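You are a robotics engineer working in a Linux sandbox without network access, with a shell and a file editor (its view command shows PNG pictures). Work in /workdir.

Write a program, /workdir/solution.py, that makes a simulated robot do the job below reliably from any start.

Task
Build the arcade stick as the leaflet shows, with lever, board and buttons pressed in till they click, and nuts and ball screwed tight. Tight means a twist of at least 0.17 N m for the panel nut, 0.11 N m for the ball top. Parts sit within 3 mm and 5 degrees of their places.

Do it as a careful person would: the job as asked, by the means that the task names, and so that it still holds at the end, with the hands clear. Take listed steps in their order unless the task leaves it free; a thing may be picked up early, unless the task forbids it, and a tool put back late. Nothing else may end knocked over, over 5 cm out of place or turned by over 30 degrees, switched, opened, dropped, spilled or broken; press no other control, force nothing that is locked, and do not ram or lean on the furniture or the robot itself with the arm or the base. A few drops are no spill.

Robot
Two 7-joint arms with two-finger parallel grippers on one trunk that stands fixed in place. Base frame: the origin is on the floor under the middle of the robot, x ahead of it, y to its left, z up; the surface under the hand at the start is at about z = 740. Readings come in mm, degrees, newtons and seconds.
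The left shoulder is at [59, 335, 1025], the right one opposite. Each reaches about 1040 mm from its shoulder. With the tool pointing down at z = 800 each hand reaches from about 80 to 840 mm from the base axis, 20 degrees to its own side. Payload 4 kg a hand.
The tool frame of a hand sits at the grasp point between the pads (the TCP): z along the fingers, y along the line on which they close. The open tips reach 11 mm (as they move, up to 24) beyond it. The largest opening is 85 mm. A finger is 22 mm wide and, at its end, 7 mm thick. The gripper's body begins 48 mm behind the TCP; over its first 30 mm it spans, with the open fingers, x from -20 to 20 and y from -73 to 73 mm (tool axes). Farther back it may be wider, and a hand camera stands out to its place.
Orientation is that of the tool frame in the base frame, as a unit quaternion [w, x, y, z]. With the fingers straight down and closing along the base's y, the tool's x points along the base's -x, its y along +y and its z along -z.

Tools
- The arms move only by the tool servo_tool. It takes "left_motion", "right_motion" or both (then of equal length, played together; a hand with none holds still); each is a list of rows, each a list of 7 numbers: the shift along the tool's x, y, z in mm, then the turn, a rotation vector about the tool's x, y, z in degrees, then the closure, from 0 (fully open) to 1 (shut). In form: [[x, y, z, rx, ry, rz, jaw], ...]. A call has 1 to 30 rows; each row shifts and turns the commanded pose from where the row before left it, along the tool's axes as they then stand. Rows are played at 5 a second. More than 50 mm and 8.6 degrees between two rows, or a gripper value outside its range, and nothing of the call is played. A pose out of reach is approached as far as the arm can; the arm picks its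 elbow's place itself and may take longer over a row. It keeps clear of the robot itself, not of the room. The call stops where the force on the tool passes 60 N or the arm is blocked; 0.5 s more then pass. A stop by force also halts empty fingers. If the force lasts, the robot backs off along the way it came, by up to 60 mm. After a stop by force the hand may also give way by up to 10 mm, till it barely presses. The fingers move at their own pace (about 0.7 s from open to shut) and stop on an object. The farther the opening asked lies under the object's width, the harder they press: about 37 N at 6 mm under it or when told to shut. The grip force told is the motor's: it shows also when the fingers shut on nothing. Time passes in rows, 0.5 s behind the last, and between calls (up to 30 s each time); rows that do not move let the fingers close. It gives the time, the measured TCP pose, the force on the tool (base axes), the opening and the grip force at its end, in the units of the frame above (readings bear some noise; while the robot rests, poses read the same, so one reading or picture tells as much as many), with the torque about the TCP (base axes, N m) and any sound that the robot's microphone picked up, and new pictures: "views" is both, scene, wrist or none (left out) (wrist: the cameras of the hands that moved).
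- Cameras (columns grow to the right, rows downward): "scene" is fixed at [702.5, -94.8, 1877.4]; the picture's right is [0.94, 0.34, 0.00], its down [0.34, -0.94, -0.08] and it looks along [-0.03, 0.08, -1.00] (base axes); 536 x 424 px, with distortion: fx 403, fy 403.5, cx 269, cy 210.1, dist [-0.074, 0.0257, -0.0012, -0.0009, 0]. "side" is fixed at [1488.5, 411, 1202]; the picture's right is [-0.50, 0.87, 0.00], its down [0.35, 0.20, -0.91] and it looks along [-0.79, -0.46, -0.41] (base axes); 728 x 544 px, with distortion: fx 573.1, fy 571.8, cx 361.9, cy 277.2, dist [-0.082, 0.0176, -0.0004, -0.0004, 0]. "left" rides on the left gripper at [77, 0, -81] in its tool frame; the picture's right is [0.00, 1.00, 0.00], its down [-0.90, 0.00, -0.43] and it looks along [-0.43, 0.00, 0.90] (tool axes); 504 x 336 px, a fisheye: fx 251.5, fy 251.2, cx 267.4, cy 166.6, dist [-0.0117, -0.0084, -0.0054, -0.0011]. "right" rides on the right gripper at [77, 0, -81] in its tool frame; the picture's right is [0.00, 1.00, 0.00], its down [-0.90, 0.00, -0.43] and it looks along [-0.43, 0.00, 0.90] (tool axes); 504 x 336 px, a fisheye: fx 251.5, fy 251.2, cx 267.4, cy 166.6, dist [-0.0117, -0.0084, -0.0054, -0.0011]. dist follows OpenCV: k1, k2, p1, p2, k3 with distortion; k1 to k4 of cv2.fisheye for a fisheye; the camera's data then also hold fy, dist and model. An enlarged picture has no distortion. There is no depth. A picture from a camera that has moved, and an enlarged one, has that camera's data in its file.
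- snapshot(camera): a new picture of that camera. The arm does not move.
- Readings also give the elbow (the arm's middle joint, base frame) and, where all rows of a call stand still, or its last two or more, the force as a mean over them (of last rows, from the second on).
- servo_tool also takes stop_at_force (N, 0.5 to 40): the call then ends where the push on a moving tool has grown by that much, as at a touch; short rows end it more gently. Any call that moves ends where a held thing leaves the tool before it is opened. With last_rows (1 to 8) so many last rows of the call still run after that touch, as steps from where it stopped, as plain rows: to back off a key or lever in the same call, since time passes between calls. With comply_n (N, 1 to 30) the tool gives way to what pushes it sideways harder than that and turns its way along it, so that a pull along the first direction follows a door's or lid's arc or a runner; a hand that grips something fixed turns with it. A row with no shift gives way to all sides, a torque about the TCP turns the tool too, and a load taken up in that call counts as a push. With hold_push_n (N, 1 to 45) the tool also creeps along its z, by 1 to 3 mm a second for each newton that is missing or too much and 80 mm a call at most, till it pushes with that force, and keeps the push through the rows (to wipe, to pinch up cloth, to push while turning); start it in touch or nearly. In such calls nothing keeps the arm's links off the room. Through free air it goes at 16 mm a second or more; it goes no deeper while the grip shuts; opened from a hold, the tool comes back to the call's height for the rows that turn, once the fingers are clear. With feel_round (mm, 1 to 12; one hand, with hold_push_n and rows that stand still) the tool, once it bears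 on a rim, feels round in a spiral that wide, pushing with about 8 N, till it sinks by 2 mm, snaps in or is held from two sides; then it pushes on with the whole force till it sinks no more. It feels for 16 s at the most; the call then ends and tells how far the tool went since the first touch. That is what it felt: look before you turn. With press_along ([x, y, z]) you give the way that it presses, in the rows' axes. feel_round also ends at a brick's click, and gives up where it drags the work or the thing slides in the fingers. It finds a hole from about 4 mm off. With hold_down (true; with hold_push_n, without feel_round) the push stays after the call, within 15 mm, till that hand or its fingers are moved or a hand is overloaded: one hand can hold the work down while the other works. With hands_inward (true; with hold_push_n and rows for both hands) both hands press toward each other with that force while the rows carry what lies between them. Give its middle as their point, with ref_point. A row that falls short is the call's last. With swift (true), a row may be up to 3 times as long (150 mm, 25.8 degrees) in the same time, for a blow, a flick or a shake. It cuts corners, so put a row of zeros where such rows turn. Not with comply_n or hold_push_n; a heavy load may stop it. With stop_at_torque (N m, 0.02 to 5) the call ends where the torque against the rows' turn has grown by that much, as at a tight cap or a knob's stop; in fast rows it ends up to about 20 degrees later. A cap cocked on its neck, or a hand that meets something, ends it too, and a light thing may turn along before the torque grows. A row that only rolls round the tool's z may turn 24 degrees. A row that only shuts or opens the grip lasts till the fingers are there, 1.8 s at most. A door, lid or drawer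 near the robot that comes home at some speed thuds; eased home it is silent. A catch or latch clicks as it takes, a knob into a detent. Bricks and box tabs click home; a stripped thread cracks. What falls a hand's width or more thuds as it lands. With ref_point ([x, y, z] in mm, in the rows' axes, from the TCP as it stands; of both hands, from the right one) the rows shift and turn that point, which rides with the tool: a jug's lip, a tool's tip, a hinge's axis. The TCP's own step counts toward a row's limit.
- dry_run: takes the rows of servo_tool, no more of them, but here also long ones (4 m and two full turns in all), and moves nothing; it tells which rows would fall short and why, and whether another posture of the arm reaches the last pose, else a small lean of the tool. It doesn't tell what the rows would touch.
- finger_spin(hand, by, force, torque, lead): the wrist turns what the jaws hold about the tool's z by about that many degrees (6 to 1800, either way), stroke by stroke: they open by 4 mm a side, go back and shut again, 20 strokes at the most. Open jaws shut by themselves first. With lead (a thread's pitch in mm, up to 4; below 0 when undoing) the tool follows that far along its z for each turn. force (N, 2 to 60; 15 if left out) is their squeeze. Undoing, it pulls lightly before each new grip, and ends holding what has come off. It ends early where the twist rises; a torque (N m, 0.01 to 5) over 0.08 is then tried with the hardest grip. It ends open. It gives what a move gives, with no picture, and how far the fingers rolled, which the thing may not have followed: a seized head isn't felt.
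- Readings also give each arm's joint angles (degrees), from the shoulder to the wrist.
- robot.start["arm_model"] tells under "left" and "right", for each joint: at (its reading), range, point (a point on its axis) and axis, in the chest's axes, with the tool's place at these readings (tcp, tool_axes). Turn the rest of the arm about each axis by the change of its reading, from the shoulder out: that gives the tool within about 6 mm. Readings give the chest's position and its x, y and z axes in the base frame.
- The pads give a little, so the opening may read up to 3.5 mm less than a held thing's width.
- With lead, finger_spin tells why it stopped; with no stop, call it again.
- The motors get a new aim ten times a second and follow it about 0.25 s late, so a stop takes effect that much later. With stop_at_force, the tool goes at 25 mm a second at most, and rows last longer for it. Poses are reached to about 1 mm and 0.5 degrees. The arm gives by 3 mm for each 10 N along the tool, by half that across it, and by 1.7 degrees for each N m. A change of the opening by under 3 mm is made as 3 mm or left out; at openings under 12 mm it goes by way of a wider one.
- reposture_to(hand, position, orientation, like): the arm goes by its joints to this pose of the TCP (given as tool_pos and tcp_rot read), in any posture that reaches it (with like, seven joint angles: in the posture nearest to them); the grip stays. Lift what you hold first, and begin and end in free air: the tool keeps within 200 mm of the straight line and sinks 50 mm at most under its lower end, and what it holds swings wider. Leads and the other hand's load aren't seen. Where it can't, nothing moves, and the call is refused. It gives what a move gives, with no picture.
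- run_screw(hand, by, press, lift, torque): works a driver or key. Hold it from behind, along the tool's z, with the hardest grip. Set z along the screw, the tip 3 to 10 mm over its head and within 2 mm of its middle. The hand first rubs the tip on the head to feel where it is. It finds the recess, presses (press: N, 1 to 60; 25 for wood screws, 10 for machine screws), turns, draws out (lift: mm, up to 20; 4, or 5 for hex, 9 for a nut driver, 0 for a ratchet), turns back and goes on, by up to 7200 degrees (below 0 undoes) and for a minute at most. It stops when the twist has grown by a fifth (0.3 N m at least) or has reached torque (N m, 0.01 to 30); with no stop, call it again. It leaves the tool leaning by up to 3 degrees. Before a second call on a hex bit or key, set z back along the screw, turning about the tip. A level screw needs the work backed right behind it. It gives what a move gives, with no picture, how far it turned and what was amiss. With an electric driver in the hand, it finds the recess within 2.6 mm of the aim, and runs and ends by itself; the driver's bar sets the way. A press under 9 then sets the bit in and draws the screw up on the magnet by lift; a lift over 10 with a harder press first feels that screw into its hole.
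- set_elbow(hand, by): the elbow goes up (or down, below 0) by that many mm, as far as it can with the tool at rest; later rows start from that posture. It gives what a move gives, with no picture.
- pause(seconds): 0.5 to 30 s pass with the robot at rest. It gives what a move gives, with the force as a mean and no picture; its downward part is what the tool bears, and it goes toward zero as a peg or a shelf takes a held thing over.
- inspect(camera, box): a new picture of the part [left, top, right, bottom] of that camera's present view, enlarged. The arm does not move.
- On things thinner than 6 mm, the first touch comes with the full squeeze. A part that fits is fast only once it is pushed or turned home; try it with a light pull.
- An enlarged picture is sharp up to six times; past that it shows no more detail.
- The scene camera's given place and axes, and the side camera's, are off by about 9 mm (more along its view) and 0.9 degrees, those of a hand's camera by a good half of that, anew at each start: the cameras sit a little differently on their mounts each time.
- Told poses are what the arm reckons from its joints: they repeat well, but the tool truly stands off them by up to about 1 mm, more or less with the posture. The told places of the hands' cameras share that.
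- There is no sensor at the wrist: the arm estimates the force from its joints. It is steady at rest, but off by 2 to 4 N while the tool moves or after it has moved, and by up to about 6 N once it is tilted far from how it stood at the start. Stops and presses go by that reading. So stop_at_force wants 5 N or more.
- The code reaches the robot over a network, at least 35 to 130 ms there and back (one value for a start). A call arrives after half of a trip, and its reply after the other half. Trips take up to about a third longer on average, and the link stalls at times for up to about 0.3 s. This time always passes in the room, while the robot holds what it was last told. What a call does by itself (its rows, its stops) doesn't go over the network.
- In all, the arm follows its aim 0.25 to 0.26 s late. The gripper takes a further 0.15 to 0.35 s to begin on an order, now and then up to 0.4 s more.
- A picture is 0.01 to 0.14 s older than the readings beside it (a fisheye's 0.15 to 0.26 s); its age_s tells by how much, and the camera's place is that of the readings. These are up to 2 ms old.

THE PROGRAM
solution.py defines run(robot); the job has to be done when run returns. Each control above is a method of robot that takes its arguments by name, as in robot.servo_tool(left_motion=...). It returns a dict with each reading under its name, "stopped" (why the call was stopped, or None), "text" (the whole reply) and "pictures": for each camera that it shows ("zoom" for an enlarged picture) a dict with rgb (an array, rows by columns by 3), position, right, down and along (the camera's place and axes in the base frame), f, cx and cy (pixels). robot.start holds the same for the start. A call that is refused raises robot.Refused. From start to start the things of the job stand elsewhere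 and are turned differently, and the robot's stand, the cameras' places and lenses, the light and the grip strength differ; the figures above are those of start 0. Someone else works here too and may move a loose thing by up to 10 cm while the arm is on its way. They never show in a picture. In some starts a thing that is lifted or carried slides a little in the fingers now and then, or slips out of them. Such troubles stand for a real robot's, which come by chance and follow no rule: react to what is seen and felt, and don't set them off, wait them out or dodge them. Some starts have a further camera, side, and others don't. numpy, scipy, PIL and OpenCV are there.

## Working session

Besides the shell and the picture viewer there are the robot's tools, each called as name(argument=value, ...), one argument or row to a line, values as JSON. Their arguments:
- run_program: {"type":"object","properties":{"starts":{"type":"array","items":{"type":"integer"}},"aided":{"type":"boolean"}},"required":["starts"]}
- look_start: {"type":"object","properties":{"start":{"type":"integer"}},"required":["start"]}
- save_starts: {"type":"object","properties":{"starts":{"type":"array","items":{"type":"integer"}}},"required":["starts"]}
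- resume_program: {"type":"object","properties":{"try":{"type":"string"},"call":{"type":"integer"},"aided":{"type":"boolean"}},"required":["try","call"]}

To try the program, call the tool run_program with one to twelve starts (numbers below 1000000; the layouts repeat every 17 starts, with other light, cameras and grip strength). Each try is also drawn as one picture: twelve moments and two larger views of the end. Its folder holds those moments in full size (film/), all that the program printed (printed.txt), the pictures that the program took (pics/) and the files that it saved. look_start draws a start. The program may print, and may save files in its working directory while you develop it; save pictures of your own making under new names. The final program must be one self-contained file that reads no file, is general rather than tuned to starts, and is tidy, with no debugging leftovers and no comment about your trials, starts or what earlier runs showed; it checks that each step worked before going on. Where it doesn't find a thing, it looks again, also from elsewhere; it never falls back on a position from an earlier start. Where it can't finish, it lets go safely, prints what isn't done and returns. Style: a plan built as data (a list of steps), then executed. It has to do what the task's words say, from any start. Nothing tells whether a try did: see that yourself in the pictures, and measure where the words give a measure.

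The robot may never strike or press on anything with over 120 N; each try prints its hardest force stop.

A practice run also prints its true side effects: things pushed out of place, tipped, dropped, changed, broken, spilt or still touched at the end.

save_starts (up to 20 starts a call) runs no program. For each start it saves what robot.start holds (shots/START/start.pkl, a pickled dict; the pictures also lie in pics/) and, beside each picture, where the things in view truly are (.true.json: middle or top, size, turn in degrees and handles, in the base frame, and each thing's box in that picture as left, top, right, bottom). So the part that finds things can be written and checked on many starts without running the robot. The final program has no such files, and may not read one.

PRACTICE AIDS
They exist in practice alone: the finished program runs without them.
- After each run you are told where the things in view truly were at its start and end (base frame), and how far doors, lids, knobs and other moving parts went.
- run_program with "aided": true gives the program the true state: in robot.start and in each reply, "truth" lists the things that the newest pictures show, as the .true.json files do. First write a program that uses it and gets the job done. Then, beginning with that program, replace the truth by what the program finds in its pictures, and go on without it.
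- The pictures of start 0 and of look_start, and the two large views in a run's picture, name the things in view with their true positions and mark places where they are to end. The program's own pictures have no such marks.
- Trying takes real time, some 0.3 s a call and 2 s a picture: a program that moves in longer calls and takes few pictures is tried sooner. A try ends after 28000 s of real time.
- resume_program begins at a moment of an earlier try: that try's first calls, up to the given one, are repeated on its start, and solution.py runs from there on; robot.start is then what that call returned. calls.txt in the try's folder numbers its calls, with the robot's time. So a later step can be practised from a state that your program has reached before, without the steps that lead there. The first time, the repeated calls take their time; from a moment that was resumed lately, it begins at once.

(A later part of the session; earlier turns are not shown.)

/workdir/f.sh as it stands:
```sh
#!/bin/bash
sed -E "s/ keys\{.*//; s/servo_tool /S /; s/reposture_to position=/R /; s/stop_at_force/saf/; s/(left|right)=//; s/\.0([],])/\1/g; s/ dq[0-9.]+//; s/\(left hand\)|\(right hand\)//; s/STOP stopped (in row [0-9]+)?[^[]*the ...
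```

```bash
cd /workdir && grep -H "heard: pop\|pop'" runs/*/log.txt | grep -v "##" | ./f.sh 260 | cut -c6-; ls runs/045_start45 | head -50 | tr '\n' ' '
```

```text
024_start3/log.txt:862 t1770.0 S 5r[-0.1,-0,12,0,0,0]j1.00 saf=7 -> r [668,-102.1,863.1] F[-1.5,0.1,0.8] M[0.16,-0.37,0.13] w34.3 g38.4  ['heard: pop']
025_start3/log.txt:811 t1640.3 S 5r[-0,0,1,0,0,0]j1.00 -> r [668.6,-101.9,862.2] F[-1,-1,0.6] M[0.28,0.02,0.05] w34.3 g38.9  ['heard: pop']
027_start3/log.txt:799 t1643.0 S 5r[-0,0,0.5,0,0,-0]j1.00 -> r [668.4,-102,862.6] F[0,-1,3.3] M[0.11,-0.13,0.32] w34.3 g38.3  ['heard: pop']
028_start3/log.txt:796 t1641.3 finger_spin by=1080 lead=1.0 torque=0.2 -> r [668.6,-102,861.7] F[1.2,0.7,-0.2] M[0.27,0.21,0.12] w34.0 g39.3 STOP it has come off its thread and is still held ['heard: pop', 'fingers rolled: 31.0', 'strokes: 1', 'stopped: i
029_start3/log.txt:840 t1690.8 S 3r[0,0,0,0,-0,30]j1.00 hold_push_n=10 -> r [668.8,-102,862.2] F[-2.8,-1.2,10.1] M[-0.04,-0.02,0.26] w34.3 g39.1  ['heard: pop']
030_start3/log.txt:793 t1639.6 finger_spin by=140 lead=1.0 force=6 -> r [668.3,-101.8,861.7] F[-0.5,-1.3,0.6] M[0.24,-0.03,0.17] w34.0 g39.3 STOP it has come off its thread and is still held ['heard: pop', 'fingers rolled: 21.0', 'strokes: 1', 'stopped: i
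030_start3/log.txt:797 t1645.4 finger_spin by=180 lead=1.0 torque=0.2 -> r [668.1,-102,862] F[0.8,0.3,0.9] M[0.25,0.15,0.02] w34.0 g32.3 STOP it has come off its thread and is still held ['heard: pop', 'fingers rolled: 41.0', 'strokes: 1', 'stopped: it ha
030_start3/log.txt:815 t1663.4 S 1r[0,0.8,0,0,0,0]j0.46 -> r [665,-112.8,861.8] F[0,1.1,0.9] M[0.09,0,0.08] w46.2 g0.3  ['heard: pop']
031_start3/log.txt:801 t1665.1 finger_spin by=360 lead=1.0 force=6 -> r [668.5,-101,860.8] F[0.5,-1.1,0.3] M[0.3,0.09,0.14] w34.0 g38.6 STOP it has come off its thread and is still held ['heard: pop', 'fingers rolled: 290.0', 'strokes: 3', 'stopped: it ha
032_start3/log.txt:803 t1684.2 finger_spin by=360 lead=1.0 force=3 torque=0.2 -> r [668,-101.7,859.9] F[-1.6,-0.1,0.6] M[0.12,-0.3,-0.08] w33.7 g38.7 STOP it has come off its thread and is still held ['heard: pop', 'fingers rolled: 72.0', 'strokes: 2', 's
032_start3/log.txt:814 t1774.2 finger_spin by=360 lead=1.0 force=3 torque=0.2 -> r [667.7,-101.6,858] F[-0.8,0.2,1.7] M[0.26,-0.1,0.09] w33.7 g38.7 STOP it has come off its thread and is still held ['heard: pop', 'fingers rolled: 120.0', 'strokes: 2', 'st
032_start3/log.txt:832 t1818.6 S 1r[-0,1,0,0,0,0]j0.46 -> r [672,-113.9,859.1] F[0,-1.5,2] M[0.47,0.03,0.16] w46.2 g0.3  ['heard: pop']
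033_start3/log.txt:878 t1715.1 finger_spin by=60 lead=1.0 force=6 torque=0.2 -> r [667.4,-102.6,862.5] F[-0.3,-0.5,1.3] M[-0.21,-0.22,0.09] w34.3 g38.9 STOP it has come off its thread and is still held ['heard: pop', 'fingers rolled: 41.0', 'strokes: 1', 
033_start3/log.txt:911 t1912.1 finger_spin by=60 lead=1.0 force=6 torque=0.2 -> r [667.2,-102.2,860.2] F[0.8,-0.6,-0.4] M[-0.07,-0.15,0.23] w34.7 g38.8 STOP it has come off its thread and is still held ['heard: pop', 'fingers rolled: 0.0', 'strokes: 1', '
034_start3/log.txt:796 t1644.8 S 16r[0,0,0,0,-0,320]j0.66 hold_push_n=9 -> r [646.8,-101.9,852.3] F[1.6,-0.1,-0.5] M[0.27,0.25,0.13] w28.6 g0.1 STOP stopped in row 3 : the force on the tool passed its limit at 60 N (the readings are from after the stop); 
036_start3/log.txt:796 t1642.7 S 14r[-0,-0,0.9,0,0,320]j0.61 stop_at_torque=0.2 -> r [666.9,-102.9,862] F[2.1,-0.5,0.3] M[0.25,0.18,0.19] w33.7 g0.2  ['right hand out of reach, approached as far as the arm can: row 3 (row 3: joint 7 at its end (1 is at th
037_start3/log.txt:832 t1734.6 S 14r[-0,-0,0.9,0,-0,320]j0.61 -> r [667.9,-102.2,859.9] F[1.5,2.6,3] M[0.1,0.14,-0.06] w34.7 g15.1  ['heard: pop']
038_start3/log.txt:828 t1701.2 S 1r[-0,1,-0,0,-0,0]j0.46 -> r [675.4,-111.6,858.6] F[-0.9,1,0.8] M[0.14,-0.27,0.05] w46.2 g0.4  ['heard: pop']
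039_start3/log.txt:821 t1711.6 finger_spin by=720 lead=1 force=3 torque=0.2 -> r [667.2,-102.8,855.8] F[1.2,-0.9,0.3] M[0.16,0.05,-0.03] w34.7 g32.2 STOP it has come off its thread and is still held ['heard: pop', 'fingers rolled: 60.0', 'strokes: 1', 'st
039_start3/log.txt:832 t1720.6 S 1r[-0,1.5,-0,0,-0,-0]j0.46 -> r [672.1,-107.3,856.8] F[-3.4,2.3,1.1] M[0.08,-0.3,0.07] w46.2 g1.9  ['heard: pop']
040_start3/log.txt:873 t1814.6 S 23r[0,0,0,-0,0,45]j0.64 stop_at_torque=0.4 -> r [667.9,-102,858.6] F[0.8,-0.1,0.9] M[0.05,-0.08,0.07] w34.7 g17.9 STOP stopped in row 12 : the torque grew by the amount asked; the commanded pose is now the measured one ['h
040_start3/log.txt:880 t1828.8 S 23r[0,0,0,-0,-0,45]j0.64 stop_at_torque=0.4 -> r [667.9,-101.9,858.6] F[0.4,-0.4,0.4] M[0.34,-0.03,0.11] w33.7 g16.5 STOP stopped in row 18 : the torque grew by the amount asked; the commanded pose is now the measured one 
040_start3/log.txt:1004 t2093.2 S 1r[0,1.5,0,0,-0,0]j0.46 -> r [667.6,-113.7,857.6] F[1,2.1,1.1] M[-0.14,0.22,0.17] w45.9 g0.8  ['heard: pop']
045_start45/log.txt:887 t1873.2 S 14r[0,0,0,-0,0,320]j0.60 -> l [628.9,347.7,858.5] F[-0.6,0.7,1] M[-0.2,-0.15,0.16] w34.7 g1.1  ['heard: pop']
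calls.txt film film.png log.txt pics printed.txt s1.pkl s10.pkl s11.pkl s12.pkl s13.pkl s14.pkl s15.pkl s16.pkl s17.pkl s18.pkl s19.pkl s2.pkl s3.pkl s4.pkl s5.pkl s6.pkl s7.pkl s8.pkl s9.pkl solution.py v001.jpg v001.pkl v002.jpg v002.pkl v003.jpg v003.pkl v004.jpg v004.pkl v005.jpg v005.pkl v006.jpg v006.pkl v007.jpg v007.pkl v008.jpg v008.pkl v009.jpg v009.pkl v010.jpg v010.pkl v011.jpg v011.pkl v012.jpg v012.pkl 
```

```bash
cd /workdir && sed -n '/^81[0-9] /,$p' runs/039_start3/log.txt | ./f.sh 200 | head -90
```

```text
810 t1679.7 S 1r[0,0,0,0,0,0]j0.60 -> r [667.4,-102.2,858.5] F[1.6,-0.3,1.5] M[0.31,0.29,0.11] w34.3 g0.1  
## grip [-0.06 0.59 -1.1 ] [ 1.6 -0.3 1.5] 34.30 0.10 []
811 t1685.2 S 14r[-0,-0,0.9,-0,-0,320]j0.60 -> r [667.4,-101.5,857.3] F[-2.6,1,2.4] M[0.25,-0.3,0.1] w34.7 g1.3  
## turned None [-0.06 1.29 -2.3 ] [-2.6 1.  2.4] 34.70 1.30 []
812 t1686.1 S 1r[0,0,0,0,0,0]j0.54 -> r [667.2,-103.1,855.9] F[-1.8,-0.4,1.2] M[0.3,-0.28,0.16] w39.4 g0.1  
813 t1691.5 S 14r[0,0,0,0,0,-319.5]j0.54 -> r [667.5,-102.1,856.7] F[-0.5,0.7,-0.1] M[0.04,-0.16,0.16] w39.4 g0.1  
814 t1692.5 S 2r[-0,0,0,-0,-0,0]j0.54 -> r [667.3,-102.2,856.3] F[-0.4,0.5,0.7] M[0.12,-0.25,0.14] w39.4 g0.1  
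815 t1693.6 S 1r[0,0,0,0,0,0]j0.60 -> r [667.5,-101.9,856.6] F[0.2,1.5,0.4] M[0.13,-0.27,0.15] w34.0 g1.2  
## grip [ 0.04 0.89 -3. ] [0.2 1.5 0.4] 34.00 1.20 []
816 t1699.1 S 14r[-0,-0,0.9,-0,-0,320]j0.60 -> r [666.4,-101.8,855.6] F[-0.7,1.3,1] M[0.03,0.05,-0.02] w34.3 g1.8  
## turned None [-1.06 0.99 -4. ] [-0.7 1.3 1. ] 34.30 1.80 []
817 t1700.2 S 1r[0,0,0,0,0,0]j0.54 -> r [667.2,-102.7,854.4] F[0.4,0.6,1.2] M[0.1,0.12,0.06] w40.1 g0.0  
818 t1704.8 S 12r[0,0,0,0,-0,-260.9]j0.54 -> r [667.3,-103.1,854.7] F[0.9,-0.2,0.6] M[0.35,0.16,0.15] w40.1 g0.0  
819 t1705.8 S 2r[-0,0,-0.5,-0,-0,0]j0.54 -> r [667,-103,855.5] F[1.9,-1.1,0.7] M[0.5,0.33,0.13] w40.1 g0.0  
820 t1706.9 S 1r[0,0,0,0,0,0]j0.60 -> r [667.5,-103,855.7] F[3.9,-0.1,0.9] M[0.21,0.41,0.14] w34.3 g1.2  
821 t1711.6 finger_spin by=720 lead=1 force=3 torque=0.2 -> r [667.2,-102.8,855.8] F[1.2,-0.9,0.3] M[0.16,0.05,-0.03] w34.7 g32.2 STOP it has come off its thread and is still held ['heard: pop', 'fing
## ['heard: pop', 'fingers rolled: 60.0', 'strokes: 1', 'stopped: it has come off its thread and is still held']
822 t1712.7 S 1r[0,0,0,0,0,0]j0.46 -> r [667.2,-102.8,855.9] F[1.2,-0.7,0.3] M[0.18,0.08,-0.04] w45.9 g0.1  ['heard: snap']
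823 t1713.4 S 1r[0,0,0,-0,-0,-6.1]j0.46 -> r [667.3,-102.7,855.1] F[0.8,-0.6,0.7] M[0.17,0.17,0.2] w45.9 g0.0  
824 t1714.6 S 3r[0,0,0,0,0,0]j0.46 -> r [667.5,-102.7,855.7] F[0.7,-0.5,0.6] M[0.15,0.16,0.2] w45.9 g0.1  
## tight [ 0.04 0.09 -3.9 ] [ 0.7 -0.5 0.6] 45.90 0.10 ['pop', 'snap']
825 tNone snapshot camera=scene pic5
826 tNone snapshot camera=right pic6
##  [ 667.5 -102.7 855.7] [ 0.7 -0.5 0.6] [] {'shaft': [784, 825], 'lever': [748, 836]}
827 t1715.8 S 3r[0.2,5.2,-2.2,0.1,-0.1,-0]j0.46 -> r [670.7,-106.8,857.4] F[0.3,-0.5,0.5] M[0.19,-0.02,0.12] w45.9 g0.1  
828 t1716.8 S 2r[-0,4,-0,0,-0,-0]j0.46 -> r [671.6,-106.8,857] F[-1.7,1.7,0.5] M[0.27,-0.14,0.11] w46.2 g1.5  
829 t1717.9 S 3r[0,0,0,0,0,0]j0.46 -> r [671.6,-106.8,857.1] F[-2,1.7,0.7] M[0.26,-0.15,0.11] w46.2 g1.7  
## side 9 [ 4.14 -4.01 -2.5 ] [-2.  1.7 0.7] 46.20 1.70 []
830 t1718.7 S 1r[-0,1.5,-0,0,-0,-0]j0.46 -> r [671.7,-106.9,857] F[-2.6,2.5,0.6] M[0.27,-0.13,0.12] w46.2 g2.2  
831 t1719.8 S 3r[0,0,0,0,0,0]j0.46 -> r [671.7,-107,857] F[-2.7,2.4,0.6] M[0.29,-0.15,0.11] w46.2 g1.7  
## side 10.5 [ 4.24 -4.21 -2.6 ] [-2.7 2.4 0.6] 46.20 1.70 []
832 t1720.6 S 1r[-0,1.5,-0,0,-0,-0]j0.46 -> r [672.1,-107.3,856.8] F[-3.4,2.3,1.1] M[0.08,-0.3,0.07] w46.2 g1.9  ['heard: pop']
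833 t1721.8 S 3r[0,0,0,0,0,0]j0.46 -> r [675.1,-111.9,857.9] F[0.1,0.2,0.1] M[0.22,0.07,-0.01] w45.9 g0.3  
## side 12 [ 7.64 -9.11 -1.7 ] [0.1 0.2 0.1] 45.90 0.30 ['pop']
834 t1723.5 S 6r[0,-12,0,0,-0,-0]j0.46 -> r [667.8,-102.2,857.6] F[0.6,-2.6,1.6] M[0.45,0.09,0.05] w45.9 g0.0  
835 t1724.7 S 3r[0,0,0,0,0,0]j0.46 -> r [667.8,-102.4,857.3] F[0.7,-2.6,1.7] M[0.45,0.11,0.05] w45.9 g0.0  
## back [ 0.34 0.39 -2.3 ] [ 0.7 -2.6 1.7] 45.90 0.00 []
836 tNone snapshot camera=scene pic7
837 tNone snapshot camera=right pic8
##  [ 667.8 -102.4 857.3] [ 0.7 -2.6 1.7] [] {'shaft': [785, 826]}
838 t1725.9 S 3r[0,0,-46.6,0,-0,-0]j0.46 -> r [667.4,-102.4,904.2] F[1.3,0.4,0.9] M[0.23,0.23,0.1] w45.9 g0.0  
839 t1727.3 S 1r[0,0,0,0,0,0]j1.00 -> r [667.6,-102.6,904.3] F[0.8,-0.1,1.2] M[0.26,0.1,0.08] w0.0 g31.0  
840 t1728.6 S 4r[-0,-0,13,0,-0,-0]j1.00 -> r [667.6,-102.2,890.7] F[0.8,-0.2,1.9] M[0.29,0.02,0.03] w0.0 g31.3  
841 t1730.2 S 5r[-0,-0,10,0,-0,-0]j1.00 saf=7 -> r [667.7,-102.2,882.7] F[-1.2,-1.3,4.3] M[0.34,-0.07,0.13] w0.0 g31.4  
## touch [ 0.24 0.59 -0.9 ]
842 t1731.9 S 6r[-0.8,0.1,5,0,0,0]j1.00 -> r [668,-102.2,882.6] F[-0.7,-1.6,8.6] M[0.35,-0.02,0.23] w0.0 g28.8  
## pressed [-1.5 -1.4 6.7] [ 0.54 0.59 -1. ] []
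843 t1733.7 S 6r[-0.9,0.1,5,0,0,0]j1.00 -> r [668.3,-102.3,882.1] F[-1.1,-1.3,14.5] M[0.21,-0.04,0.3] w0.0 g28.9  
## pressed [-1.9 -1.1 12.6] [ 0.84 0.49 -1.5 ] []
844 t1735.4 S 6r[-1,-0.2,5,0,0,0]j1.00 -> r [668.1,-102.2,881.9] F[0.2,-0.3,21.2] M[0.09,0,0.08] w0.0 g28.3  
## pressed [-0.6 -0.1 19.3] [ 0.64 0.59 -1.7 ] []
845 t1737.1 S 6r[-0.6,-0,5,0,0,0]j1.00 -> r [667.5,-102,881.2] F[-1.1,-0.5,26] M[0.21,0.31,0.01] w0.0 g29.0  
## pressed [-1.9 -0.3 24.1] [ 0.04 0.79 -2.4 ] []
846 t1738.9 S 6r[-0.7,0.1,5,0,0,0]j1.00 -> r [667.5,-102,881.1] F[-2.3,-0.8,32] M[0.22,0.35,0.03] w0.0 g28.5  
## pressed [-3.1 -0.6 30.1] [ 0.04 0.79 -2.5 ] []
847 t1740.4 S 5r[-1,-0.1,4.2,0,0,0]j1.00 -> r [667.5,-102,881.1] F[-2.5,-0.8,36.8] M[0.2,0.35,0] w0.0 g29.4  
## pressed [-3.3 -0.6 34.9] [ 0.04 0.79 -2.5 ] []
848 t1742.0 S 5r[-1,-0.1,2.7,0,0,0]j1.00 -> r [667.3,-102.1,881.1] F[-1.6,-0.1,40.8] M[0.21,0.37,0] w0.0 g28.7  
## pressed [-2.4 0.1 38.9] [-0.16 0.69 -2.5 ] []
849 t1743.3 S 4r[-0.6,-0.1,1.5,0,0,0]j1.00 -> r [667.3,-102.2,881.1] F[-1.1,0,42.9] M[0.3,0.34,0] w0.0 g29.3  
## pressed [-1.9 0.2 41. ] [-0.16 0.59 -2.5 ] []
850 t1744.7 S 4r[-0.5,-0.1,1.5,0,0,0]j1.00 -> r [667.3,-102.2,881.1] F[-1.8,-0.1,44.1] M[0.28,0.31,0] w0.0 g28.9  
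## pressed [-2.6 0.1 42.2] [-0.16 0.59 -2.5 ] []
851 t1747.2 S 10r[7,0.3,-44.9,0,-0,-0]j1.00 -> r [667.8,-101.9,891] F[0.8,-0.1,-0.1] M[0.16,0.07,0.12] w0.0 g31.6  
852 t1748.3 S 3r[0,0,0,0,0,0]j1.00 -> r [667.6,-101.9,890.4] F[0.6,-0.1,-0.1] M[0.15,0.04,0.12] w0.0 g31.3  
## pressed [ 0.14 0.89 30.8 ] [ 0.6 -0.1 -0.1] 0.00 31.30 []
853 t1749.1 S 1r[0,0,-13,0,-0,-0]j1.00 -> r [667.2,-102.1,903.7] F[0.1,-0.3,1.4] M[0.21,-0.25,0.15] w0.0 g31.6  
854 t1750.6 S 1r[0,0,0,0,0,0]j0.46 -> r [667.3,-102.2,903.7] F[0.2,-0.4,1.7] M[0.23,-0.24,0.15] w45.6 g0.0  
855 t1752.4 S 6r[-0,-0,46.6,0,-0,-0]j0.46 -> r [667.1,-101.7,857] F[0.2,0.3,2.2] M[0.01,-0.02,0.22] w45.6 g0.1  
856 t1753.5 S 3r[0,0,0,0,0,0]j0.46 -> r [667.1,-101.7,857.1] F[0.2,0.2,2.2] M[0.02,-0.03,0.21] w45.6 g0.1  
## after [-0.36 1.09 -2.5 ] [0.2 0.2 2.2] 45.60 0.10 []
857 tNone snapshot camera=scene pic9
858 tNone snapshot camera=right pic10
##  [ 667.1 -101.7 857.1] [0.2 0.2 2.2] [] {'shaft': [784, 825]}
859 t1754.8 S 3r[0,5,-0,0,-0,0]j0.46 -> r [670,-105.7,856.6] F[-1.1,1.2,1] M[-0.11,-0.42,0.14] w45.6 g0.1  
860 t1755.7 S 2r[0,4,0,0,-0,-0]j0.46 -> r [672.7,-109.6,857.1] F[-2.1,1.8,1.4] M[-0.1,-0.37,0.15] w45.6 g0.3  
861 t1756.8 S 3r[0,0,0,0,0,0]j0.46 -> r [672.4,-109.2,857] F[-2.2,1.8,1.4] M[-0.12,-0.38,0.14] w45.6 g0.2  
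## side 9 [ 4.94 -6.41 -2.6 ] [-2.2 1.8 1.4] 45.60 0.20 []
862 t1757.6 S 1r[-0,1.5,0,0,-0,-0]j0.46 -> r [673,-109.9,857.4] F[-2.3,2.9,1.4] M[-0.18,-0.46,0.16] w45.6 g0.2  
863 t1758.7 S 3r[0,0,0,0,0,0]j0.46 -> r [672.9,-109.9,857.1] F[-2.2,2.7,1.3] M[-0.17,-0.45,0.16] w45.6 g0.0  
## side 10.5 [ 5.44 -7.11 -2.5 ] [-2.2 2.7 1.3] 45.60 0.00 []
864 t1759.5 S 1r[0,1.5,0,0,-0,-0]j0.46 -> r [674.7,-110.7,857.2] F[-0.7,1.5,1.7] M[-0.01,-0.09,0.12] w45.9 g0.4  
865 t1760.6 S 3r[0,0,0,0,0,0]j0.46 -> r [674.7,-110.7,857.2] F[-0.7,1.7,1.9] M[-0.05,-0.09,0.12] w45.9 g0.3  
## side 12 [ 7.24 -7.91 -2.4 ] [-0.7 1.7 1.9] 45.90 0.30 []
866 t1761.4 S 1r[0,1.5,0,0,-0,-0]j0.46 -> r [675.5,-112,857.3] F[-1.6,2,1.6] M[0.04,-0.03,-0.02] w45.9 g1.7  
867 t1762.5 S 3r[0,0,0,0,0,0]j0.46 -> r [675.7,-112.5,856.7] F[-1.1,1.8,1.2] M[0.05,-0.02,-0.02] w45.9 g0.5  
## side 13.5 [ 8.24 -9.71 -2.9 ] [-1.1 1.8 1.2] 45.90 0.50 []
868 t1764.5 S 7r[-0,-13.5,0,0,-0,-0]j0.46 -> r [667.6,-101.4,856.9] F[0.8,-1.4,0.2] M[0.32,-0.02,0.09] w45.6 g0.0  
869 t1765.6 S 3r[0,0,0,0,0,0]j0.46 -> r [667.7,-101.6,856.8] F[0.9,-1.4,0.2] M[0.31,-0.01,0.09] w45.6 g0.1  
## back [ 0.24 1.19 -2.8 ] [ 0.9 -1.4 0.2] 45.60 0.10 []
```

```bash
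cd /workdir && sed -n '/^99[0-9] /,$p' runs/040_start3/log.txt | ./f.sh 200 | head -60; echo; sed -n '/^82[5-9] /,$p' runs/038_start3/log.txt | ./f.sh 200 | head -40
```

```text
990 t2077.6 S 4r[-1.1,0.4,1.9,0,0,0]j1.00 -> r [667.3,-102.9,881.1] F[-3.7,-1.2,40.1] M[0.27,-0.18,0.24] w0.0 g28.7  
## pressed [-4.1 -1.5 38. ] [-0.31 -0.45 -2.7 ] []
991 t2078.9 S 4r[-0.9,0.2,1.8,0,0,0]j1.00 -> r [667.2,-102.9,881.1] F[-1.5,-1.1,42] M[0.23,-0.15,0.19] w0.0 g28.9  
## pressed [-1.9 -1.4 39.9] [-0.41 -0.45 -2.7 ] []
992 t2080.2 S 4r[-0.3,0.1,1.5,0,0,0]j1.00 -> r [667.2,-102.9,881.1] F[-2.4,-1.6,44.5] M[0.24,-0.12,0.19] w0.0 g29.8  
## pressed [-2.8 -1.9 42.4] [-0.41 -0.45 -2.7 ] []
993 t2082.8 S 10r[8.3,-4.7,-47.1,0,-0,0]j1.00 -> r [668.1,-102.7,891.6] F[0.5,1,-1] M[0,0.09,0.17] w0.0 g31.5  
994 t2083.9 S 3r[0,0,0,0,0,0]j1.00 -> r [668.1,-102.8,891.4] F[0.4,1,-1.2] M[-0.01,0.09,0.17] w0.0 g31.4  
## pressed [ 0.49 -0.35 31.6 ] [ 0.4 1. -1.2] 0.00 31.40 0.17 []
995 t2084.7 S 1r[0,0,-13,0,-0,0]j1.00 -> r [667.4,-102.9,903.4] F[-0.3,-0.1,0.3] M[0.15,-0.11,0.04] w0.0 g31.7  
996 t2086.0 S 1r[0,0,0,0,0,0]j0.46 -> r [667.5,-102.7,904.3] F[-0.4,-0.3,1.1] M[0.31,0.02,0.13] w45.9 g0.1  
997 t2087.8 S 6r[-0,-0,46.6,0,-0,0]j0.46 -> r [667.5,-102.7,857.5] F[-2,-0.8,0.9] M[0.11,-0.24,0.09] w45.9 g0.0  
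998 t2088.9 S 3r[0,0,0,0,0,0]j0.46 -> r [667.5,-102.6,857.7] F[-1.8,-0.6,0.9] M[0.09,-0.22,0.1] w45.9 g0.1  
## after [-0.11 -0.15 -2.1 ] [-1.8 -0.6 0.9] 45.90 0.10 0.10 []
999 tNone snapshot camera=scene pic5
1000 tNone snapshot camera=right pic6
##  [ 667.5 -102.6 857.7] [-1.8 -0.6 0.9] [] {'shaft': [784, 825], 'lever': [748, 836]}
1001 t2090.1 S 3r[-0,5,-0,0,-0,0]j0.46 -> r [667.4,-107.8,857.2] F[-0.8,1.5,0.9] M[-0.09,-0.09,0.09] w45.9 g0.3  
1002 t2091.3 S 3r[0,4,0,0,-0,0]j0.46 -> r [667.3,-108.5,857.2] F[0,5.2,0.2] M[-0.02,-0.12,0.07] w46.2 g2.0  
1003 t2092.4 S 3r[0,0,0,0,0,0]j0.46 -> r [667.3,-108.5,857.2] F[0.1,5.3,0.4] M[-0.03,-0.09,0.06] w46.2 g2.3  
## side 9 [-0.31 -6.05 -2.6 ] [0.1 5.3 0.4] 46.20 2.30 0.06 []
1004 t2093.2 S 1r[0,1.5,0,0,-0,0]j0.46 -> r [667.6,-113.7,857.6] F[1,2.1,1.1] M[-0.14,0.22,0.17] w45.9 g0.8  ['heard: pop']
1005 t2094.3 S 3r[0,0,0,0,0,0]j0.46 -> r [667.2,-113.2,857.1] F[0.7,1.7,1.2] M[-0.06,0.14,0.09] w45.9 g0.1  
## side 10.5 [ -0.41 -10.75 -2.7 ] [0.7 1.7 1.2] 45.90 0.10 0.09 ['pop']
1006 t2096.1 S 6r[0,-10.5,0,0,-0,0]j0.46 -> r [667.5,-102.1,857.3] F[0.9,-0.4,-1] M[0.09,-0.09,-0.05] w45.9 g0.1  
1007 t2097.2 S 3r[0,0,0,0,0,0]j0.46 -> r [667.6,-102.4,857.4] F[0.9,-0.3,-0.8] M[0.07,-0.09,-0.05] w45.9 g0.0  
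## back [-0.01 0.05 -2.4 ] [ 0.9 -0.3 -0.8] 45.90 0.00 -0.05 []
1008 tNone snapshot camera=scene pic7
1009 tNone snapshot camera=right pic8
##  [ 667.6 -102.4 857.4] [ 0.9 -0.3 -0.8] [] {'shaft': [785, 826]}
1010 t2098.2 S 2r[0,0,-3.6,0,-0,0]j0.46 -> r [667.8,-102.3,860.9] F[1.1,-0.1,-1.3] M[-0.04,0.05,0.06] w45.9 g0.0  
1011 t2099.4 S 1r[0,0,0,0,0,0]j0.57 -> r [667.7,-102.4,860.9] F[1.2,0.2,-0.8] M[-0.08,0.08,0.06] w36.7 g0.1  
1012 t2100.7 S 1r[0,0,0,0,0,0]j1.00 -> r [667.7,-102.3,861] F[1.2,0.4,-0.5] M[-0.12,0.09,0.06] w34.3 g39.4  
1013 t2101.9 S 3r[0,0,0,0,0,0]j1.00 -> r [667.7,-102.3,861] F[1.2,0.4,-0.5] M[-0.12,0.08,0.06] w34.3 g39.0  
## gripped [0.09 0.15 1.2 ] [ 1.2 0.4 -0.5] 34.30 39.00 0.06 []
1014 t2103.4 S 5r[-0,-0,4,0,0,0]j1.00 -> r [668,-102.2,860.9] F[-0.1,-0.3,4.7] M[-0.16,0.17,0.1] w34.3 g38.7  
## gp [-1.3 -0.7 5.2] [ 0.3 0.1 -0.1] []
1015 t2105.0 S 5r[-0.5,0.2,4,0,0,0]j1.00 -> r [668,-102.3,860.8] F[-0.1,-0.7,10.1] M[-0.13,0.27,0.13] w34.3 g39.0  
## gp [-1.3 -1.1 10.6] [ 0.3 0. -0.2] []
1016 t2106.5 S 5r[-0.5,0.3,4,0,0,0]j1.00 -> r [668.4,-102.3,860.8] F[-0.8,-1.4,15] M[-0.13,0.27,0.15] w34.3 g38.6  
## gp [-2. -1.8 15.5] [ 0.7 0. -0.2] []
1017 t2108.1 S 5r[-0.8,0.5,4,0,0,0]j1.00 -> r [668.5,-102.3,860.6] F[0.6,-1.2,18.1] M[-0.3,0.29,0.15] w34.3 g38.6  
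## gp [-0.6 -1.6 18.6] [ 0.8 0. -0.4] []
1018 t2109.6 S 5r[-0.5,0.4,4,0,0,0]j1.00 -> r [669.3,-102.5,860.4] F[-0.5,-1.4,23.2] M[-0.34,0.33,0.25] w34.3 g39.0  
## gp [-1.7 -1.8 23.7] [ 1.6 -0.2 -0.6] []
1019 t2111.1 S 5r[-1.2,0.4,4,0,0,0]j1.00 -> r [667.4,-101.8,859.2] F[-1.8,-1.4,28.3] M[-0.07,0.17,0.14] w34.0 g39.0  
## gp [-3. -1.8 28.8] [-0.3 0.5 -1.8] []
1020 t2112.7 S 5r[-0.6,0.7,2.8,0,0,0]j1.00 -> r [667.5,-101.8,859.2] F[-2.6,-1.3,31.8] M[0,0.19,0.15] w34.0 g38.7  
## gp [-3.8 -1.7 32.3] [-0.2 0.5 -1.8] []
1021 t2114.0 S 4r[-0.8,0.7,1.7,0,0,0]j1.00 -> r [667.4,-101.9,859.1] F[-1.9,-0.8,32.9] M[0,0.19,0.15] w34.0 g38.9  
## gp [-3.1 -1.2 33.4] [-0.3 0.4 -1.9] []
1022 t2115.4 S 4r[-0.6,0.5,1.5,0,0,0]j1.00 -> r [667.4,-102,859] F[-1.7,-0.5,34.9] M[0.07,0.16,0.16] w34.0 g39.0  
## gp [-2.9 -0.9 35.4] [-0.3 0.3 -2. ] []
1023 t2116.7 S 4r[-0.6,0.4,1.5,0,0,0]j1.00 -> r [667.4,-102,858.9] F[-2.2,-0.8,36.3] M[0.1,0.14,0.16] w34.0 g39.3  
## gp [-3.4 -1.2 36.8] [-0.3 0.3 -2.1] []
1024 t2118.2 S 5r[0,0,0,-0,-0,3]j1.00 -> r [667.5,-102,858.8] F[-4.3,1,36.2] M[-0.12,-0.28,0.46] w34.0 g39.0  
## wiggle [-0.11 0.45 -1. ] [-4.3 1. 36.2] 34.00 39.00 0.46 []
1025 t2120.4 S 8r[0,0,0,0,0,-6]j1.00 -> r [667.3,-102,857.7] F[-0.7,1.3,33.9] M[0.29,0.04,0.14] w34.0 g38.8  
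## wiggle [-0.31 0.45 -2.1 ] [-0.7 1.3 33.9] 34.00 38.80 0.14 []
1026 t2121.9 S 5r[0,0,0,-0,-0,3]j1.00 -> r [667.3,-102.2,857.5] F[-0.1,1.6,34] M[0.06,0.15,0.17] w34.0 g39.2  

825 t1698.5 S 3r[0,0,0,0,0,0]j0.46 -> r [671.7,-107.5,858.4] F[-2.1,4.7,-0.1] M[-0.11,0.06,0.2] w46.9 g1.5  
## side 9.5 [ 4.23 -5.02 -1.7 ] [-2.1 4.7 -0.1] 46.90 []
826 t1699.3 S 1r[-0,1.5,-0,0,-0,0]j0.46 -> r [671.9,-107.6,858.3] F[-2.8,5.3,0] M[-0.1,0.11,0.21] w47.3 g2.3  
827 t1700.4 S 3r[0,0,0,0,0,0]j0.46 -> r [671.9,-107.6,858.3] F[-2.9,5.3,0] M[-0.09,0.09,0.21] w47.3 g2.7  
## side 11 [ 4.43 -5.12 -1.8 ] [-2.9 5.3 0. ] 47.30 []
828 t1701.2 S 1r[-0,1,-0,0,-0,0]j0.46 -> r [675.4,-111.6,858.6] F[-0.9,1,0.8] M[0.14,-0.27,0.05] w46.2 g0.4  ['heard: pop']
829 t1702.3 S 3r[0,0,0,0,0,0]j0.46 -> r [675.4,-111.5,858.6] F[-0.8,0.7,0.5] M[0.17,-0.28,0.05] w46.2 g0.4  
## side 12 [ 7.93 -9.02 -1.5 ] [-0.8 0.7 0.5] 46.20 ['pop']
830 t1704.0 S 6r[0,-12,0,0,-0,0]j0.46 -> r [667.6,-102.3,858.1] F[2.4,-1,0.6] M[0.26,0.18,0.13] w46.2 g0.0  
831 t1705.2 S 3r[0,0,0,0,0,0]j0.46 -> r [667.7,-102.5,858.1] F[2.4,-1.1,0.8] M[0.27,0.18,0.13] w46.2 g0.1  
## back [ 0.23 -0.02 -2. ] [ 2.4 -1.1 0.8] 46.20 []
832 tNone snapshot camera=scene pic7
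833 tNone snapshot camera=right pic8
##  [ 667.7 -102.5 858.1] [ 2.4 -1.1 0.8] [] {'shaft': [785, 826]}
834 t1706.4 S 3r[0,0,-41.6,0,-0,0]j0.46 -> r [667.7,-102.5,899.8] F[-0.3,0,0.8] M[-0.02,-0.03,0.22] w46.2 g0.0  
835 t1708.3 S 1r[0,0,0,0,0,0]j1.00 -> r [667.8,-102.5,900.1] F[-0.4,0.4,0.9] M[-0.07,0.01,0.17] w0.0 g30.8  
836 t1709.8 S 5r[-0,-0,20,0,-0,0]j1.00 saf=7 -> r [667.8,-101.9,884.1] F[-0.2,-0.8,6.8] M[0.17,-0.01,0.19] w0.0 g29.0  
837 t1711.0 S 3r[0,0,0,0,0,0]j1.00 -> r [667.9,-101.9,884.1] F[0.1,-0.7,6.6] M[0.17,-0.01,0.19] w0.0 g28.7  
## touch [ 0.43 0.58 24. ] [ 0.1 -0.7 6.6] 0.00 []
838 t1713.5 S 10r[0,0,0,0,0,0]j1.00 hold_push_n=20 -> r [670.5,-101.5,883.5] F[-1.2,-0.6,19.9] M[0.16,-0.1,0.23] w0.0 g28.4  
## push 20 [ 3.03 0.98 23.4 ] [-1.2 -0.6 19.9] 0.00 []
839 t1716.1 S 10r[0,0,0,0,0,0]j1.00 hold_push_n=32 -> r [671.5,-101.2,883.7] F[-3.7,-1.7,32.7] M[0.11,0.1,0.22] w0.0 g28.8  
## push 32 [ 4.03 1.28 23.6 ] [-3.7 -1.7 32.7] 0.00 []
840 t1718.6 S 10r[0,0,0,0,0,0]j1.00 hold_push_n=45 -> r [672,-101.1,883.6] F[-6.8,-3.2,45.3] M[0.19,0.14,0.17] w0.0 g28.7  
## push 45 [ 4.53 1.38 23.5 ] [-6.8 -3.2 45.3] 0.00 []
841 t1721.2 S 10r[0,0,0,0,0,0]j1.00 hold_push_n=1 -> r [668,-102.6,885.1] F[1.7,-0.3,2] M[0.29,0.15,0.18] w0.0 g30.8  
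842 t1721.9 S 1r[-0.3,-0.4,-15,0,-0.1,-0]j1.00 -> r [667.4,-102.6,900] F[0.8,0.7,-0.6] M[0.07,-0.13,0.12] w0.0 g31.0  
843 t1723.2 S 1r[0,0,0,0,0,0]j0.46 -> r [667.5,-102.5,900.3] F[0.9,0.7,-0.7] M[0.09,-0.16,0.14] w45.9 g0.1  
844 t1725.0 S 6r[-0,-0,41.6,0,-0,0]j0.46 -> r [666.5,-102.4,858.3] F[-0.1,-0.2,0.3] M[0.1,0.08,0.17] w45.9 g0.1  
845 t1726.1 S 3r[0,0,0,0,0,0]j0.46 -> r [666.7,-102.4,859.1] F[0,-0.5,0.4] M[0.15,0.09,0.17] w45.9 g0.0  
## after [-0.77 0.08 -1. ] [ 0. -0.5 0.4] 45.90 []
846 tNone snapshot camera=scene pic9
847 tNone snapshot camera=right pic10
##  [ 666.7 -102.4 859.1] [ 0. -0.5 0.4] [] {'shaft': [785, 826]}
848 t1727.4 S 3r[0,5,-0,0,-0,0]j0.46 -> r [670.4,-106,859.2] F[0.9,-0.4,1] M[0.15,0.11,0.17] w45.9 g0.0  
849 t1728.3 S 2r[0,3,-0,0,-0,0]j0.46 -> r [672.1,-108.4,859.6] F[0.3,0.6,1] M[0.13,0.09,-0.01] w45.9 g0.6  
850 t1729.5 S 3r[0,0,0,0,0,0]j0.46 -> r [672,-108.5,859.4] F[0.4,0.4,0.9] M[0.14,0.1,-0.01] w45.9 g0.5  
## side 8 [ 4.53 -6.02 -0.7 ] [0.4 0.4 0.9] 45.90 []
851 t1730.3 S 1r[0,1.5,-0,0,-0,0]j0.46 -> r [673.5,-110,859.3] F[0.4,1,0] M[0.18,0.06,-0.04] w45.9 g0.6  
852 t1731.5 S 3r[0,0,0,0,0,0]j0.46 -> r [673.4,-109.9,858.9] F[0.4,0.9,-0.1] M[0.17,0.04,-0.04] w45.9 g0.3  
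```

```bash
cd /workdir && sed -n '/^1026 /,$p' runs/040_start3/log.txt | ./f.sh 160 | head -50; grep -n "lift\|up" runs/040_start3/solution.py | head; cat runs/040_start3/solution.py | head -70
```

```text
1026 t2121.9 S 5r[0,0,0,-0,-0,3]j1.00 -> r [667.3,-102.2,857.5] F[-0.1,1.6,34] M[0.06,0.15,0.17] w34.0 g39.2  
## wiggle [-0.31 0.25 -2.3 ] [-0.1 1.6 34. ] 34.00 39.20 0.17 []
1027 t2124.9 S 12r[5.7,-4.5,-27.2,0,0,0]j1.00 -> r [668.3,-101.9,857.9] F[1.6,0.8,4.7] M[0.3,-0.25,0.09] w34.0 g38.4  
1028 t2126.0 S 1r[0,0,0,0,0,0]j0.46 -> r [667.3,-102.4,856.1] F[-1.2,-1.6,0.1] M[0.18,-0.15,0.05] w45.9 g0.0  
1029 t2126.8 S 1r[0.3,0.2,-0.7,0,-0,0]j0.46 -> r [668.2,-101.7,857.3] F[0.2,-1.3,-1.6] M[0.25,0.07,0.09] w45.9 g0.0  
1030 t2127.9 S 3r[0,0,0,0,0,0]j0.46 -> r [668.1,-101.8,857.1] F[0.2,-1.3,-1.3] M[0.25,0.07,0.09] w45.9 g0.0  
## open [ 0.49 0.65 -2.7 ] [ 0.2 -1.3 -1.3] 45.90 0.00 0.09 []
1031 tNone snapshot camera=scene pic9
1032 tNone snapshot camera=right pic10
##  [ 668.1 -101.8 857.1] [ 0.2 -1.3 -1.3] [] {'shaft': [784, 825]}
1033 t2129.2 S 3r[0,-5,0,0,-0,0]j0.46 -> r [667.9,-97.5,857.5] F[-1.1,-2,0.9] M[0.29,-0.12,-0.08] w45.9 g0.0  
1034 t2130.3 S 3r[-0,-4,0,0,-0,0]j0.46 -> r [668.1,-93.5,857.7] F[0.7,-0.8,0.4] M[0.28,-0.01,0.13] w46.2 g0.2  
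1035 t2131.4 S 3r[0,0,0,0,0,0]j0.46 -> r [668.1,-93.7,857.5] F[0.8,-0.8,0] M[0.29,0.01,0.13] w46.2 g0.1  
## side 9 [ 0.49 8.75 -2.3 ] [ 0.8 -0.8 0. ] 46.20 0.10 0.13 []
1036 t2132.2 S 1r[0,-1.5,0,0,-0,0]j0.46 -> r [668.5,-92.8,857.6] F[1.3,-1.1,0.4] M[0.02,0.11,0.06] w46.2 g0.5  
1037 t2133.3 S 3r[0,0,0,0,0,0]j0.46 -> r [668.3,-92.7,857.5] F[1.1,-1.2,0.5] M[0.04,0.1,0.06] w46.2 g1.3  
## side 10.5 [ 0.69 9.75 -2.3 ] [ 1.1 -1.2 0.5] 46.20 1.30 0.06 []
1038 t2134.1 S 1r[0,-1.5,0,0,-0,0]j0.46 -> r [668.9,-92,857.9] F[0.1,-1.6,1.1] M[-0.05,-0.01,0.06] w46.2 g0.9  
1039 t2135.2 S 3r[0,0,0,0,0,0]j0.46 -> r [668.8,-91.9,857.9] F[0.4,-1.6,1.1] M[-0.06,0.01,0.06] w46.2 g1.0  
## side 12 [ 1.19 10.55 -1.9 ] [ 0.4 -1.6 1.1] 46.20 1.00 0.06 []
1040 t2136.0 S 1r[0,-1.5,0,0,-0,0]j0.46 -> r [669.3,-90.7,857.6] F[0.8,-3.5,1.8] M[-0.04,0.05,0.09] w46.9 g1.5  
1041 t2137.1 S 3r[0,0,0,0,0,0]j0.46 -> r [669.1,-90.5,857.5] F[0.6,-3.3,1.8] M[-0.03,0.03,0.09] w46.9 g1.8  
## side 13.5 [ 1.49 11.95 -2.3 ] [ 0.6 -3.3 1.8] 46.90 1.80 0.09 []
1042 t2139.1 S 7r[0,13.5,0,0,-0,0]j0.46 -> r [668,-102.8,857.1] F[0.5,0.4,1.2] M[0.01,-0.1,0.02] w45.9 g0.0  
1043 t2140.2 S 3r[0,0,0,0,0,0]j0.46 -> r [668.1,-102.6,857.1] F[0.5,0.4,1.2] M[0.01,-0.1,0.02] w45.9 g0.1  
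## back [ 0.49 -0.15 -2.7 ] [0.5 0.4 1.2] 45.90 0.10 0.02 []
1044 t2141.7 S 4r[0,0,-61.6,0,-0,0]j0.46 -> r [668,-102.2,919] F[0.5,-1.5,0.6] M[0.31,0.19,-0.09] w45.9 g0.1  
3:    b=upgrade(resume(robot,'/workdir/runs/027_start3/s16.pkl',Builder))
exec(open('/workdir/dev1.py').read())
def run(robot):
    b=upgrade(resume(robot,'/workdir/runs/027_start3/s16.pkl',Builder))
    fit=Fit('ball',flat(*LEVER_AT,104.8,0),9,4)
    h,goal=b.bring_over(fit);t=h.load
    A=apply(b.case.pose@fit.seat,(0,0,0));C=np.r_[A[:2],goal[2,3]]
    state=[True]
    def n(label,still=3):
        still and h.play([],still);trace(label,h.pose[:3,3]-C,h.force,h.width,h.read('grip_force'),h.read('torque')[2],h.sounds);s=list(h.sounds)
        if s: state[0]=h.clicked
        h.sounds.clear();return s
    def at(z,d=0): return tool_pose(C+Z*z+d,bearing(h.aim[:3,0]))
    def spin(by,sink=0,step=23,**k):
        m=math.ceil(abs(by)/step);return h.play([h.aim@flat(0,0,sink*(i+1)/m,by*(i+1)/m) for i in range(m)],**k)
    h.move(shifted(goal,Z*5),3,4);h.release(50);h.move(at(2.4));h.open_to(39.5)
    z=2.4
    for i in range(7):
        spin(-160-h.joints[6]*h.arm.roll_sense);h.move(at(z),2,1)
        h.open_to(34.0)
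        r=spin(320);z=max(z-.9,-1.6)
        n(f"turned {r['stopped']}",0);h.open_to(39.5)
    for i in range(10):
        spin(-150+28*i-h.joints[6]*h.arm.roll_sense);h.move(at(-1.6),2,1);h.open_to(36.5);h.open_to(31);j=h.joints[6]
        r=spin(45,step=2,stop_at_torque=.4);n(f"own {bool(r['stopped'])} {j-h.joints[6]:.0f}",0)
        spin(-20,step=2);h.open_to(39.5);n('open',0)
        if not state[0]: break
    for i in range(8):
        if not state[0]: break
        h.move(at(-1.6),2,1);h.open_to(34)
        r=h.call('finger_spin',hand=h.name,by=60,force=3,torque=.25);h.aim,h.opening=h.pose,h.width;n(f"fs {r['fingers rolled']} {r['strokes']} {r['stopped']}",0)
        h.open_to(39.5);n('open',0)
        if not state[0]: break
        spin(-100+30*i-h.joints[6]*h.arm.roll_sense);h.move(at(-1.6),2,1);h.open_to(36.5);h.open_to(31);spin(-20,step=2);h.open_to(39.5);n('undone',0)
    h.open_to(46);spin(-h.joints[6]*h.arm.roll_sense)
    def side(ds,sign=1):
        y=h.aim[:3,1]*sign;h.move(at(-1.6,y*5),2)
        for d in ds:
            h.move(at(-1.6,y*d),2)
            if n(f'side {d}'): break
        h.move(at(-1.6),2);n('back')
    def press():
        h.move(at(45));h.open_to(0);h.press(at(24));n('pressed');h.move(at(45));h.open_to(46);h.move(at(-1.6),8);n('after');tr(b,'')
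    D=(9,10.5,12,13.5)
    if state[0]: press();side(D)
    tr(b,'')
    h.move(at(2),2);h.open_to(36.5);h.open_to(0);n('gripped');top=h.pose;rest=h.force
    for _ in range(10):
        felt,drift=h.force-rest,(h.pose-top)[:3,3]
        if h.clicked or felt[2]>36: break
        aside=np.clip(.25*felt-.5*drift,-3,3)*(1,1,0)
        h.move(shifted(h.aim,aside-Z*np.clip(.3*(38-felt[2]),1.5,4)),2.5,3);trace('gp',h.force-rest,(h.pose-top)[:3,3],h.sounds)
    for a in (3,-6,3): spin(a,step=1,still=2);n('wiggle',0)
    h.move(frame(h.aim[:3,:3],h.pose[:3,3]),3,2);h.open_to(46);h.move(at(-1.6),2);n('open');tr(b,'');side(D,-1)
    h.move(at(60))
```

```bash
cd /workdir && grep "^##" runs/045_start45/log.txt | cut -c1-150 | head -60
```

```text
## survey [] 
## calibrated left [2 0 3 0 0 0 9 3] 6 0.80 [-2.84 0.95 1.49] [-0.31 0.  0.16]
## calibrated right [9 0 0 2 0 3 2 0] 0 0.84 [6.3 4.87 0.54] [-0.19 0.13 -0.05]
## survey []  leaflet>12@[713, -225, 873]u lever>13@[1031, -57, 766]l sleeve>13@[441, -191, 760]u red button>12@[369, -157, 757]u
## checkpoint s1 79
## case ('left', array([-60., 180.]), np.float64(14.999999999999996)) ['yellow button']
## stage yellow button left 34 [ 0. 0. -1.] [ 0. 0. -1.] [475. -15. 740.]
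## locate yellow button 0.94 [ 0.37 -0.98 0. ] 0.00 v001
## took yellow button 33.30 34
## load yellow button [0.76 0.76 0.75] 1.95 [ 0.34 -0.3 -0.5 ] [0.15 0.63 0.13] v002
## locate case 0.89 [-0.86 -0.48 -0.91] 0.24 v003
## pinched case 3.90 [2.5 0.6 1.7]
## locate case 0.86 [-0.42 -5.65 -1.15] 0.42 v004
## checkpoint s2 114
## stage lever right 52 [ 0.8  0.25 -0.54] [ 0.42 0.73 -0.54] [393.  351.89 766. ]
## locate lever 0.89 [-2.98 -2.27 0. ] 0.23 v005
## took lever 52.10 52
## load lever [0.85 0.86 0.58] -1.06 [0.05 0.11 0.12] [-1.05 0.24 -0.85] v006
## stage lever left 52 [-0.23 -0.41 -0.88] [ 0.76 0.44 -0.47] [685. 30. 740.]
## locate lever 0.81 [ 0.06 -0.44 0. ] 0.00 v007
## took lever 52.10 52
## TROUBLE fit the lever the lever has slipped out of the fingers
## survey []  case>178@[647, 265, 773]u lever>763@[414, 393, 766]l yellow button>81@[475, -16, 757]u
## stage lever left 52 [-0.22 -0.42 -0.88] [ 0.76 0.44 -0.47] [685. 30. 740.]
## locate lever 0.81 [ 1.19 -0.69 0. ] 0.62 v008
## took lever 52.10 52
## load lever [0.79 0.79 0.71] -0.28 [-0.54 -0.25 -0.05] [ 0.15 -0.88 0.09] v009
## locate lever 0.78 [ 0.37 -0.24 0. ] 0.05 v010
## took lever 52.10 52
## locate case 0.82 [ 0.06 -1.38 -0.29] 0.18 v011
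## seat 0.74 [ 0.44 -0.33 0. ] [647.71 263.33] -93.04 v012
## load lever [0.77 0.77 0.73] 0.64 [ 0.39 -0.19 -0. ] [0.28 0.18 0.1 ] v013
## down 5.30 [0.13 0.13]
## touch [-0.06 -0.33 0.7 ]
## pressed [-3.5 -0.4 20.8] [ 2.04 -0.73 -0.9 ] ['snap']
## checkpoint s3 214
## stage board right 46.44 [ 0.6  0.31 -0.74] [ 0.58 0.33 -0.74] [640.  0. 740.]
## locate board 0.89 [-2.92 -2.22 0. ] 0.09 v014
## took board 35.30 46.44
## load board [0.03 0.15 0.09] 12.29 [ 0.7 -2.43 12.06] [-0.  -5.21 -0.28] v015
## locate board 0.87 [10.22 2.64 0. ] 14.77 v016
## locate board 0.85 [-0.33 0.21 0. ] 0.05 v017
## took board 33.90 34
## locate case 0.76 [0.44 0.25 0.07] 0.10 v018
## seat 0.71 [-0.43 0.13 0. ] [647.72 263.72] -92.95 v019
## load board [0.86 0.86 0.62] -0.90 [-0.22 -0.03 -0. ] [-0.27 0.1 -0.42] v020
## down 1.80 [ 0.11 -0.03]
## touch [0.17 0.01 0.81]
## pressed [-6.8 0.4 37.7] [-0.03 -0.09 -0.59] ['snap']
## checkpoint s4 275
## locate case 0.76 [ 0.22 0.07 -0.69] 0.29 v021
## locate panel 0.94 [-1.36 -2.08 2.2 ] 0.11 v022
## took panel 9.50 10
## load panel [0.94 0.94 0.94] -0.37 [-0.2 -0.82 -0.25] [ 0.03 -1.23 -0.15] v023
## down 0.07 [-0.61 -0.39]
## built panel 0.95 [-0.69 0.25 1.83] [] v024
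## checkpoint s5 300
## locate nut 0.89 [-0.08 -0.96 0. ] 0.00 v025
## took nut 24.40 25.60
## TROUBLE fit the nut the nut has slipped out of the fingers
```

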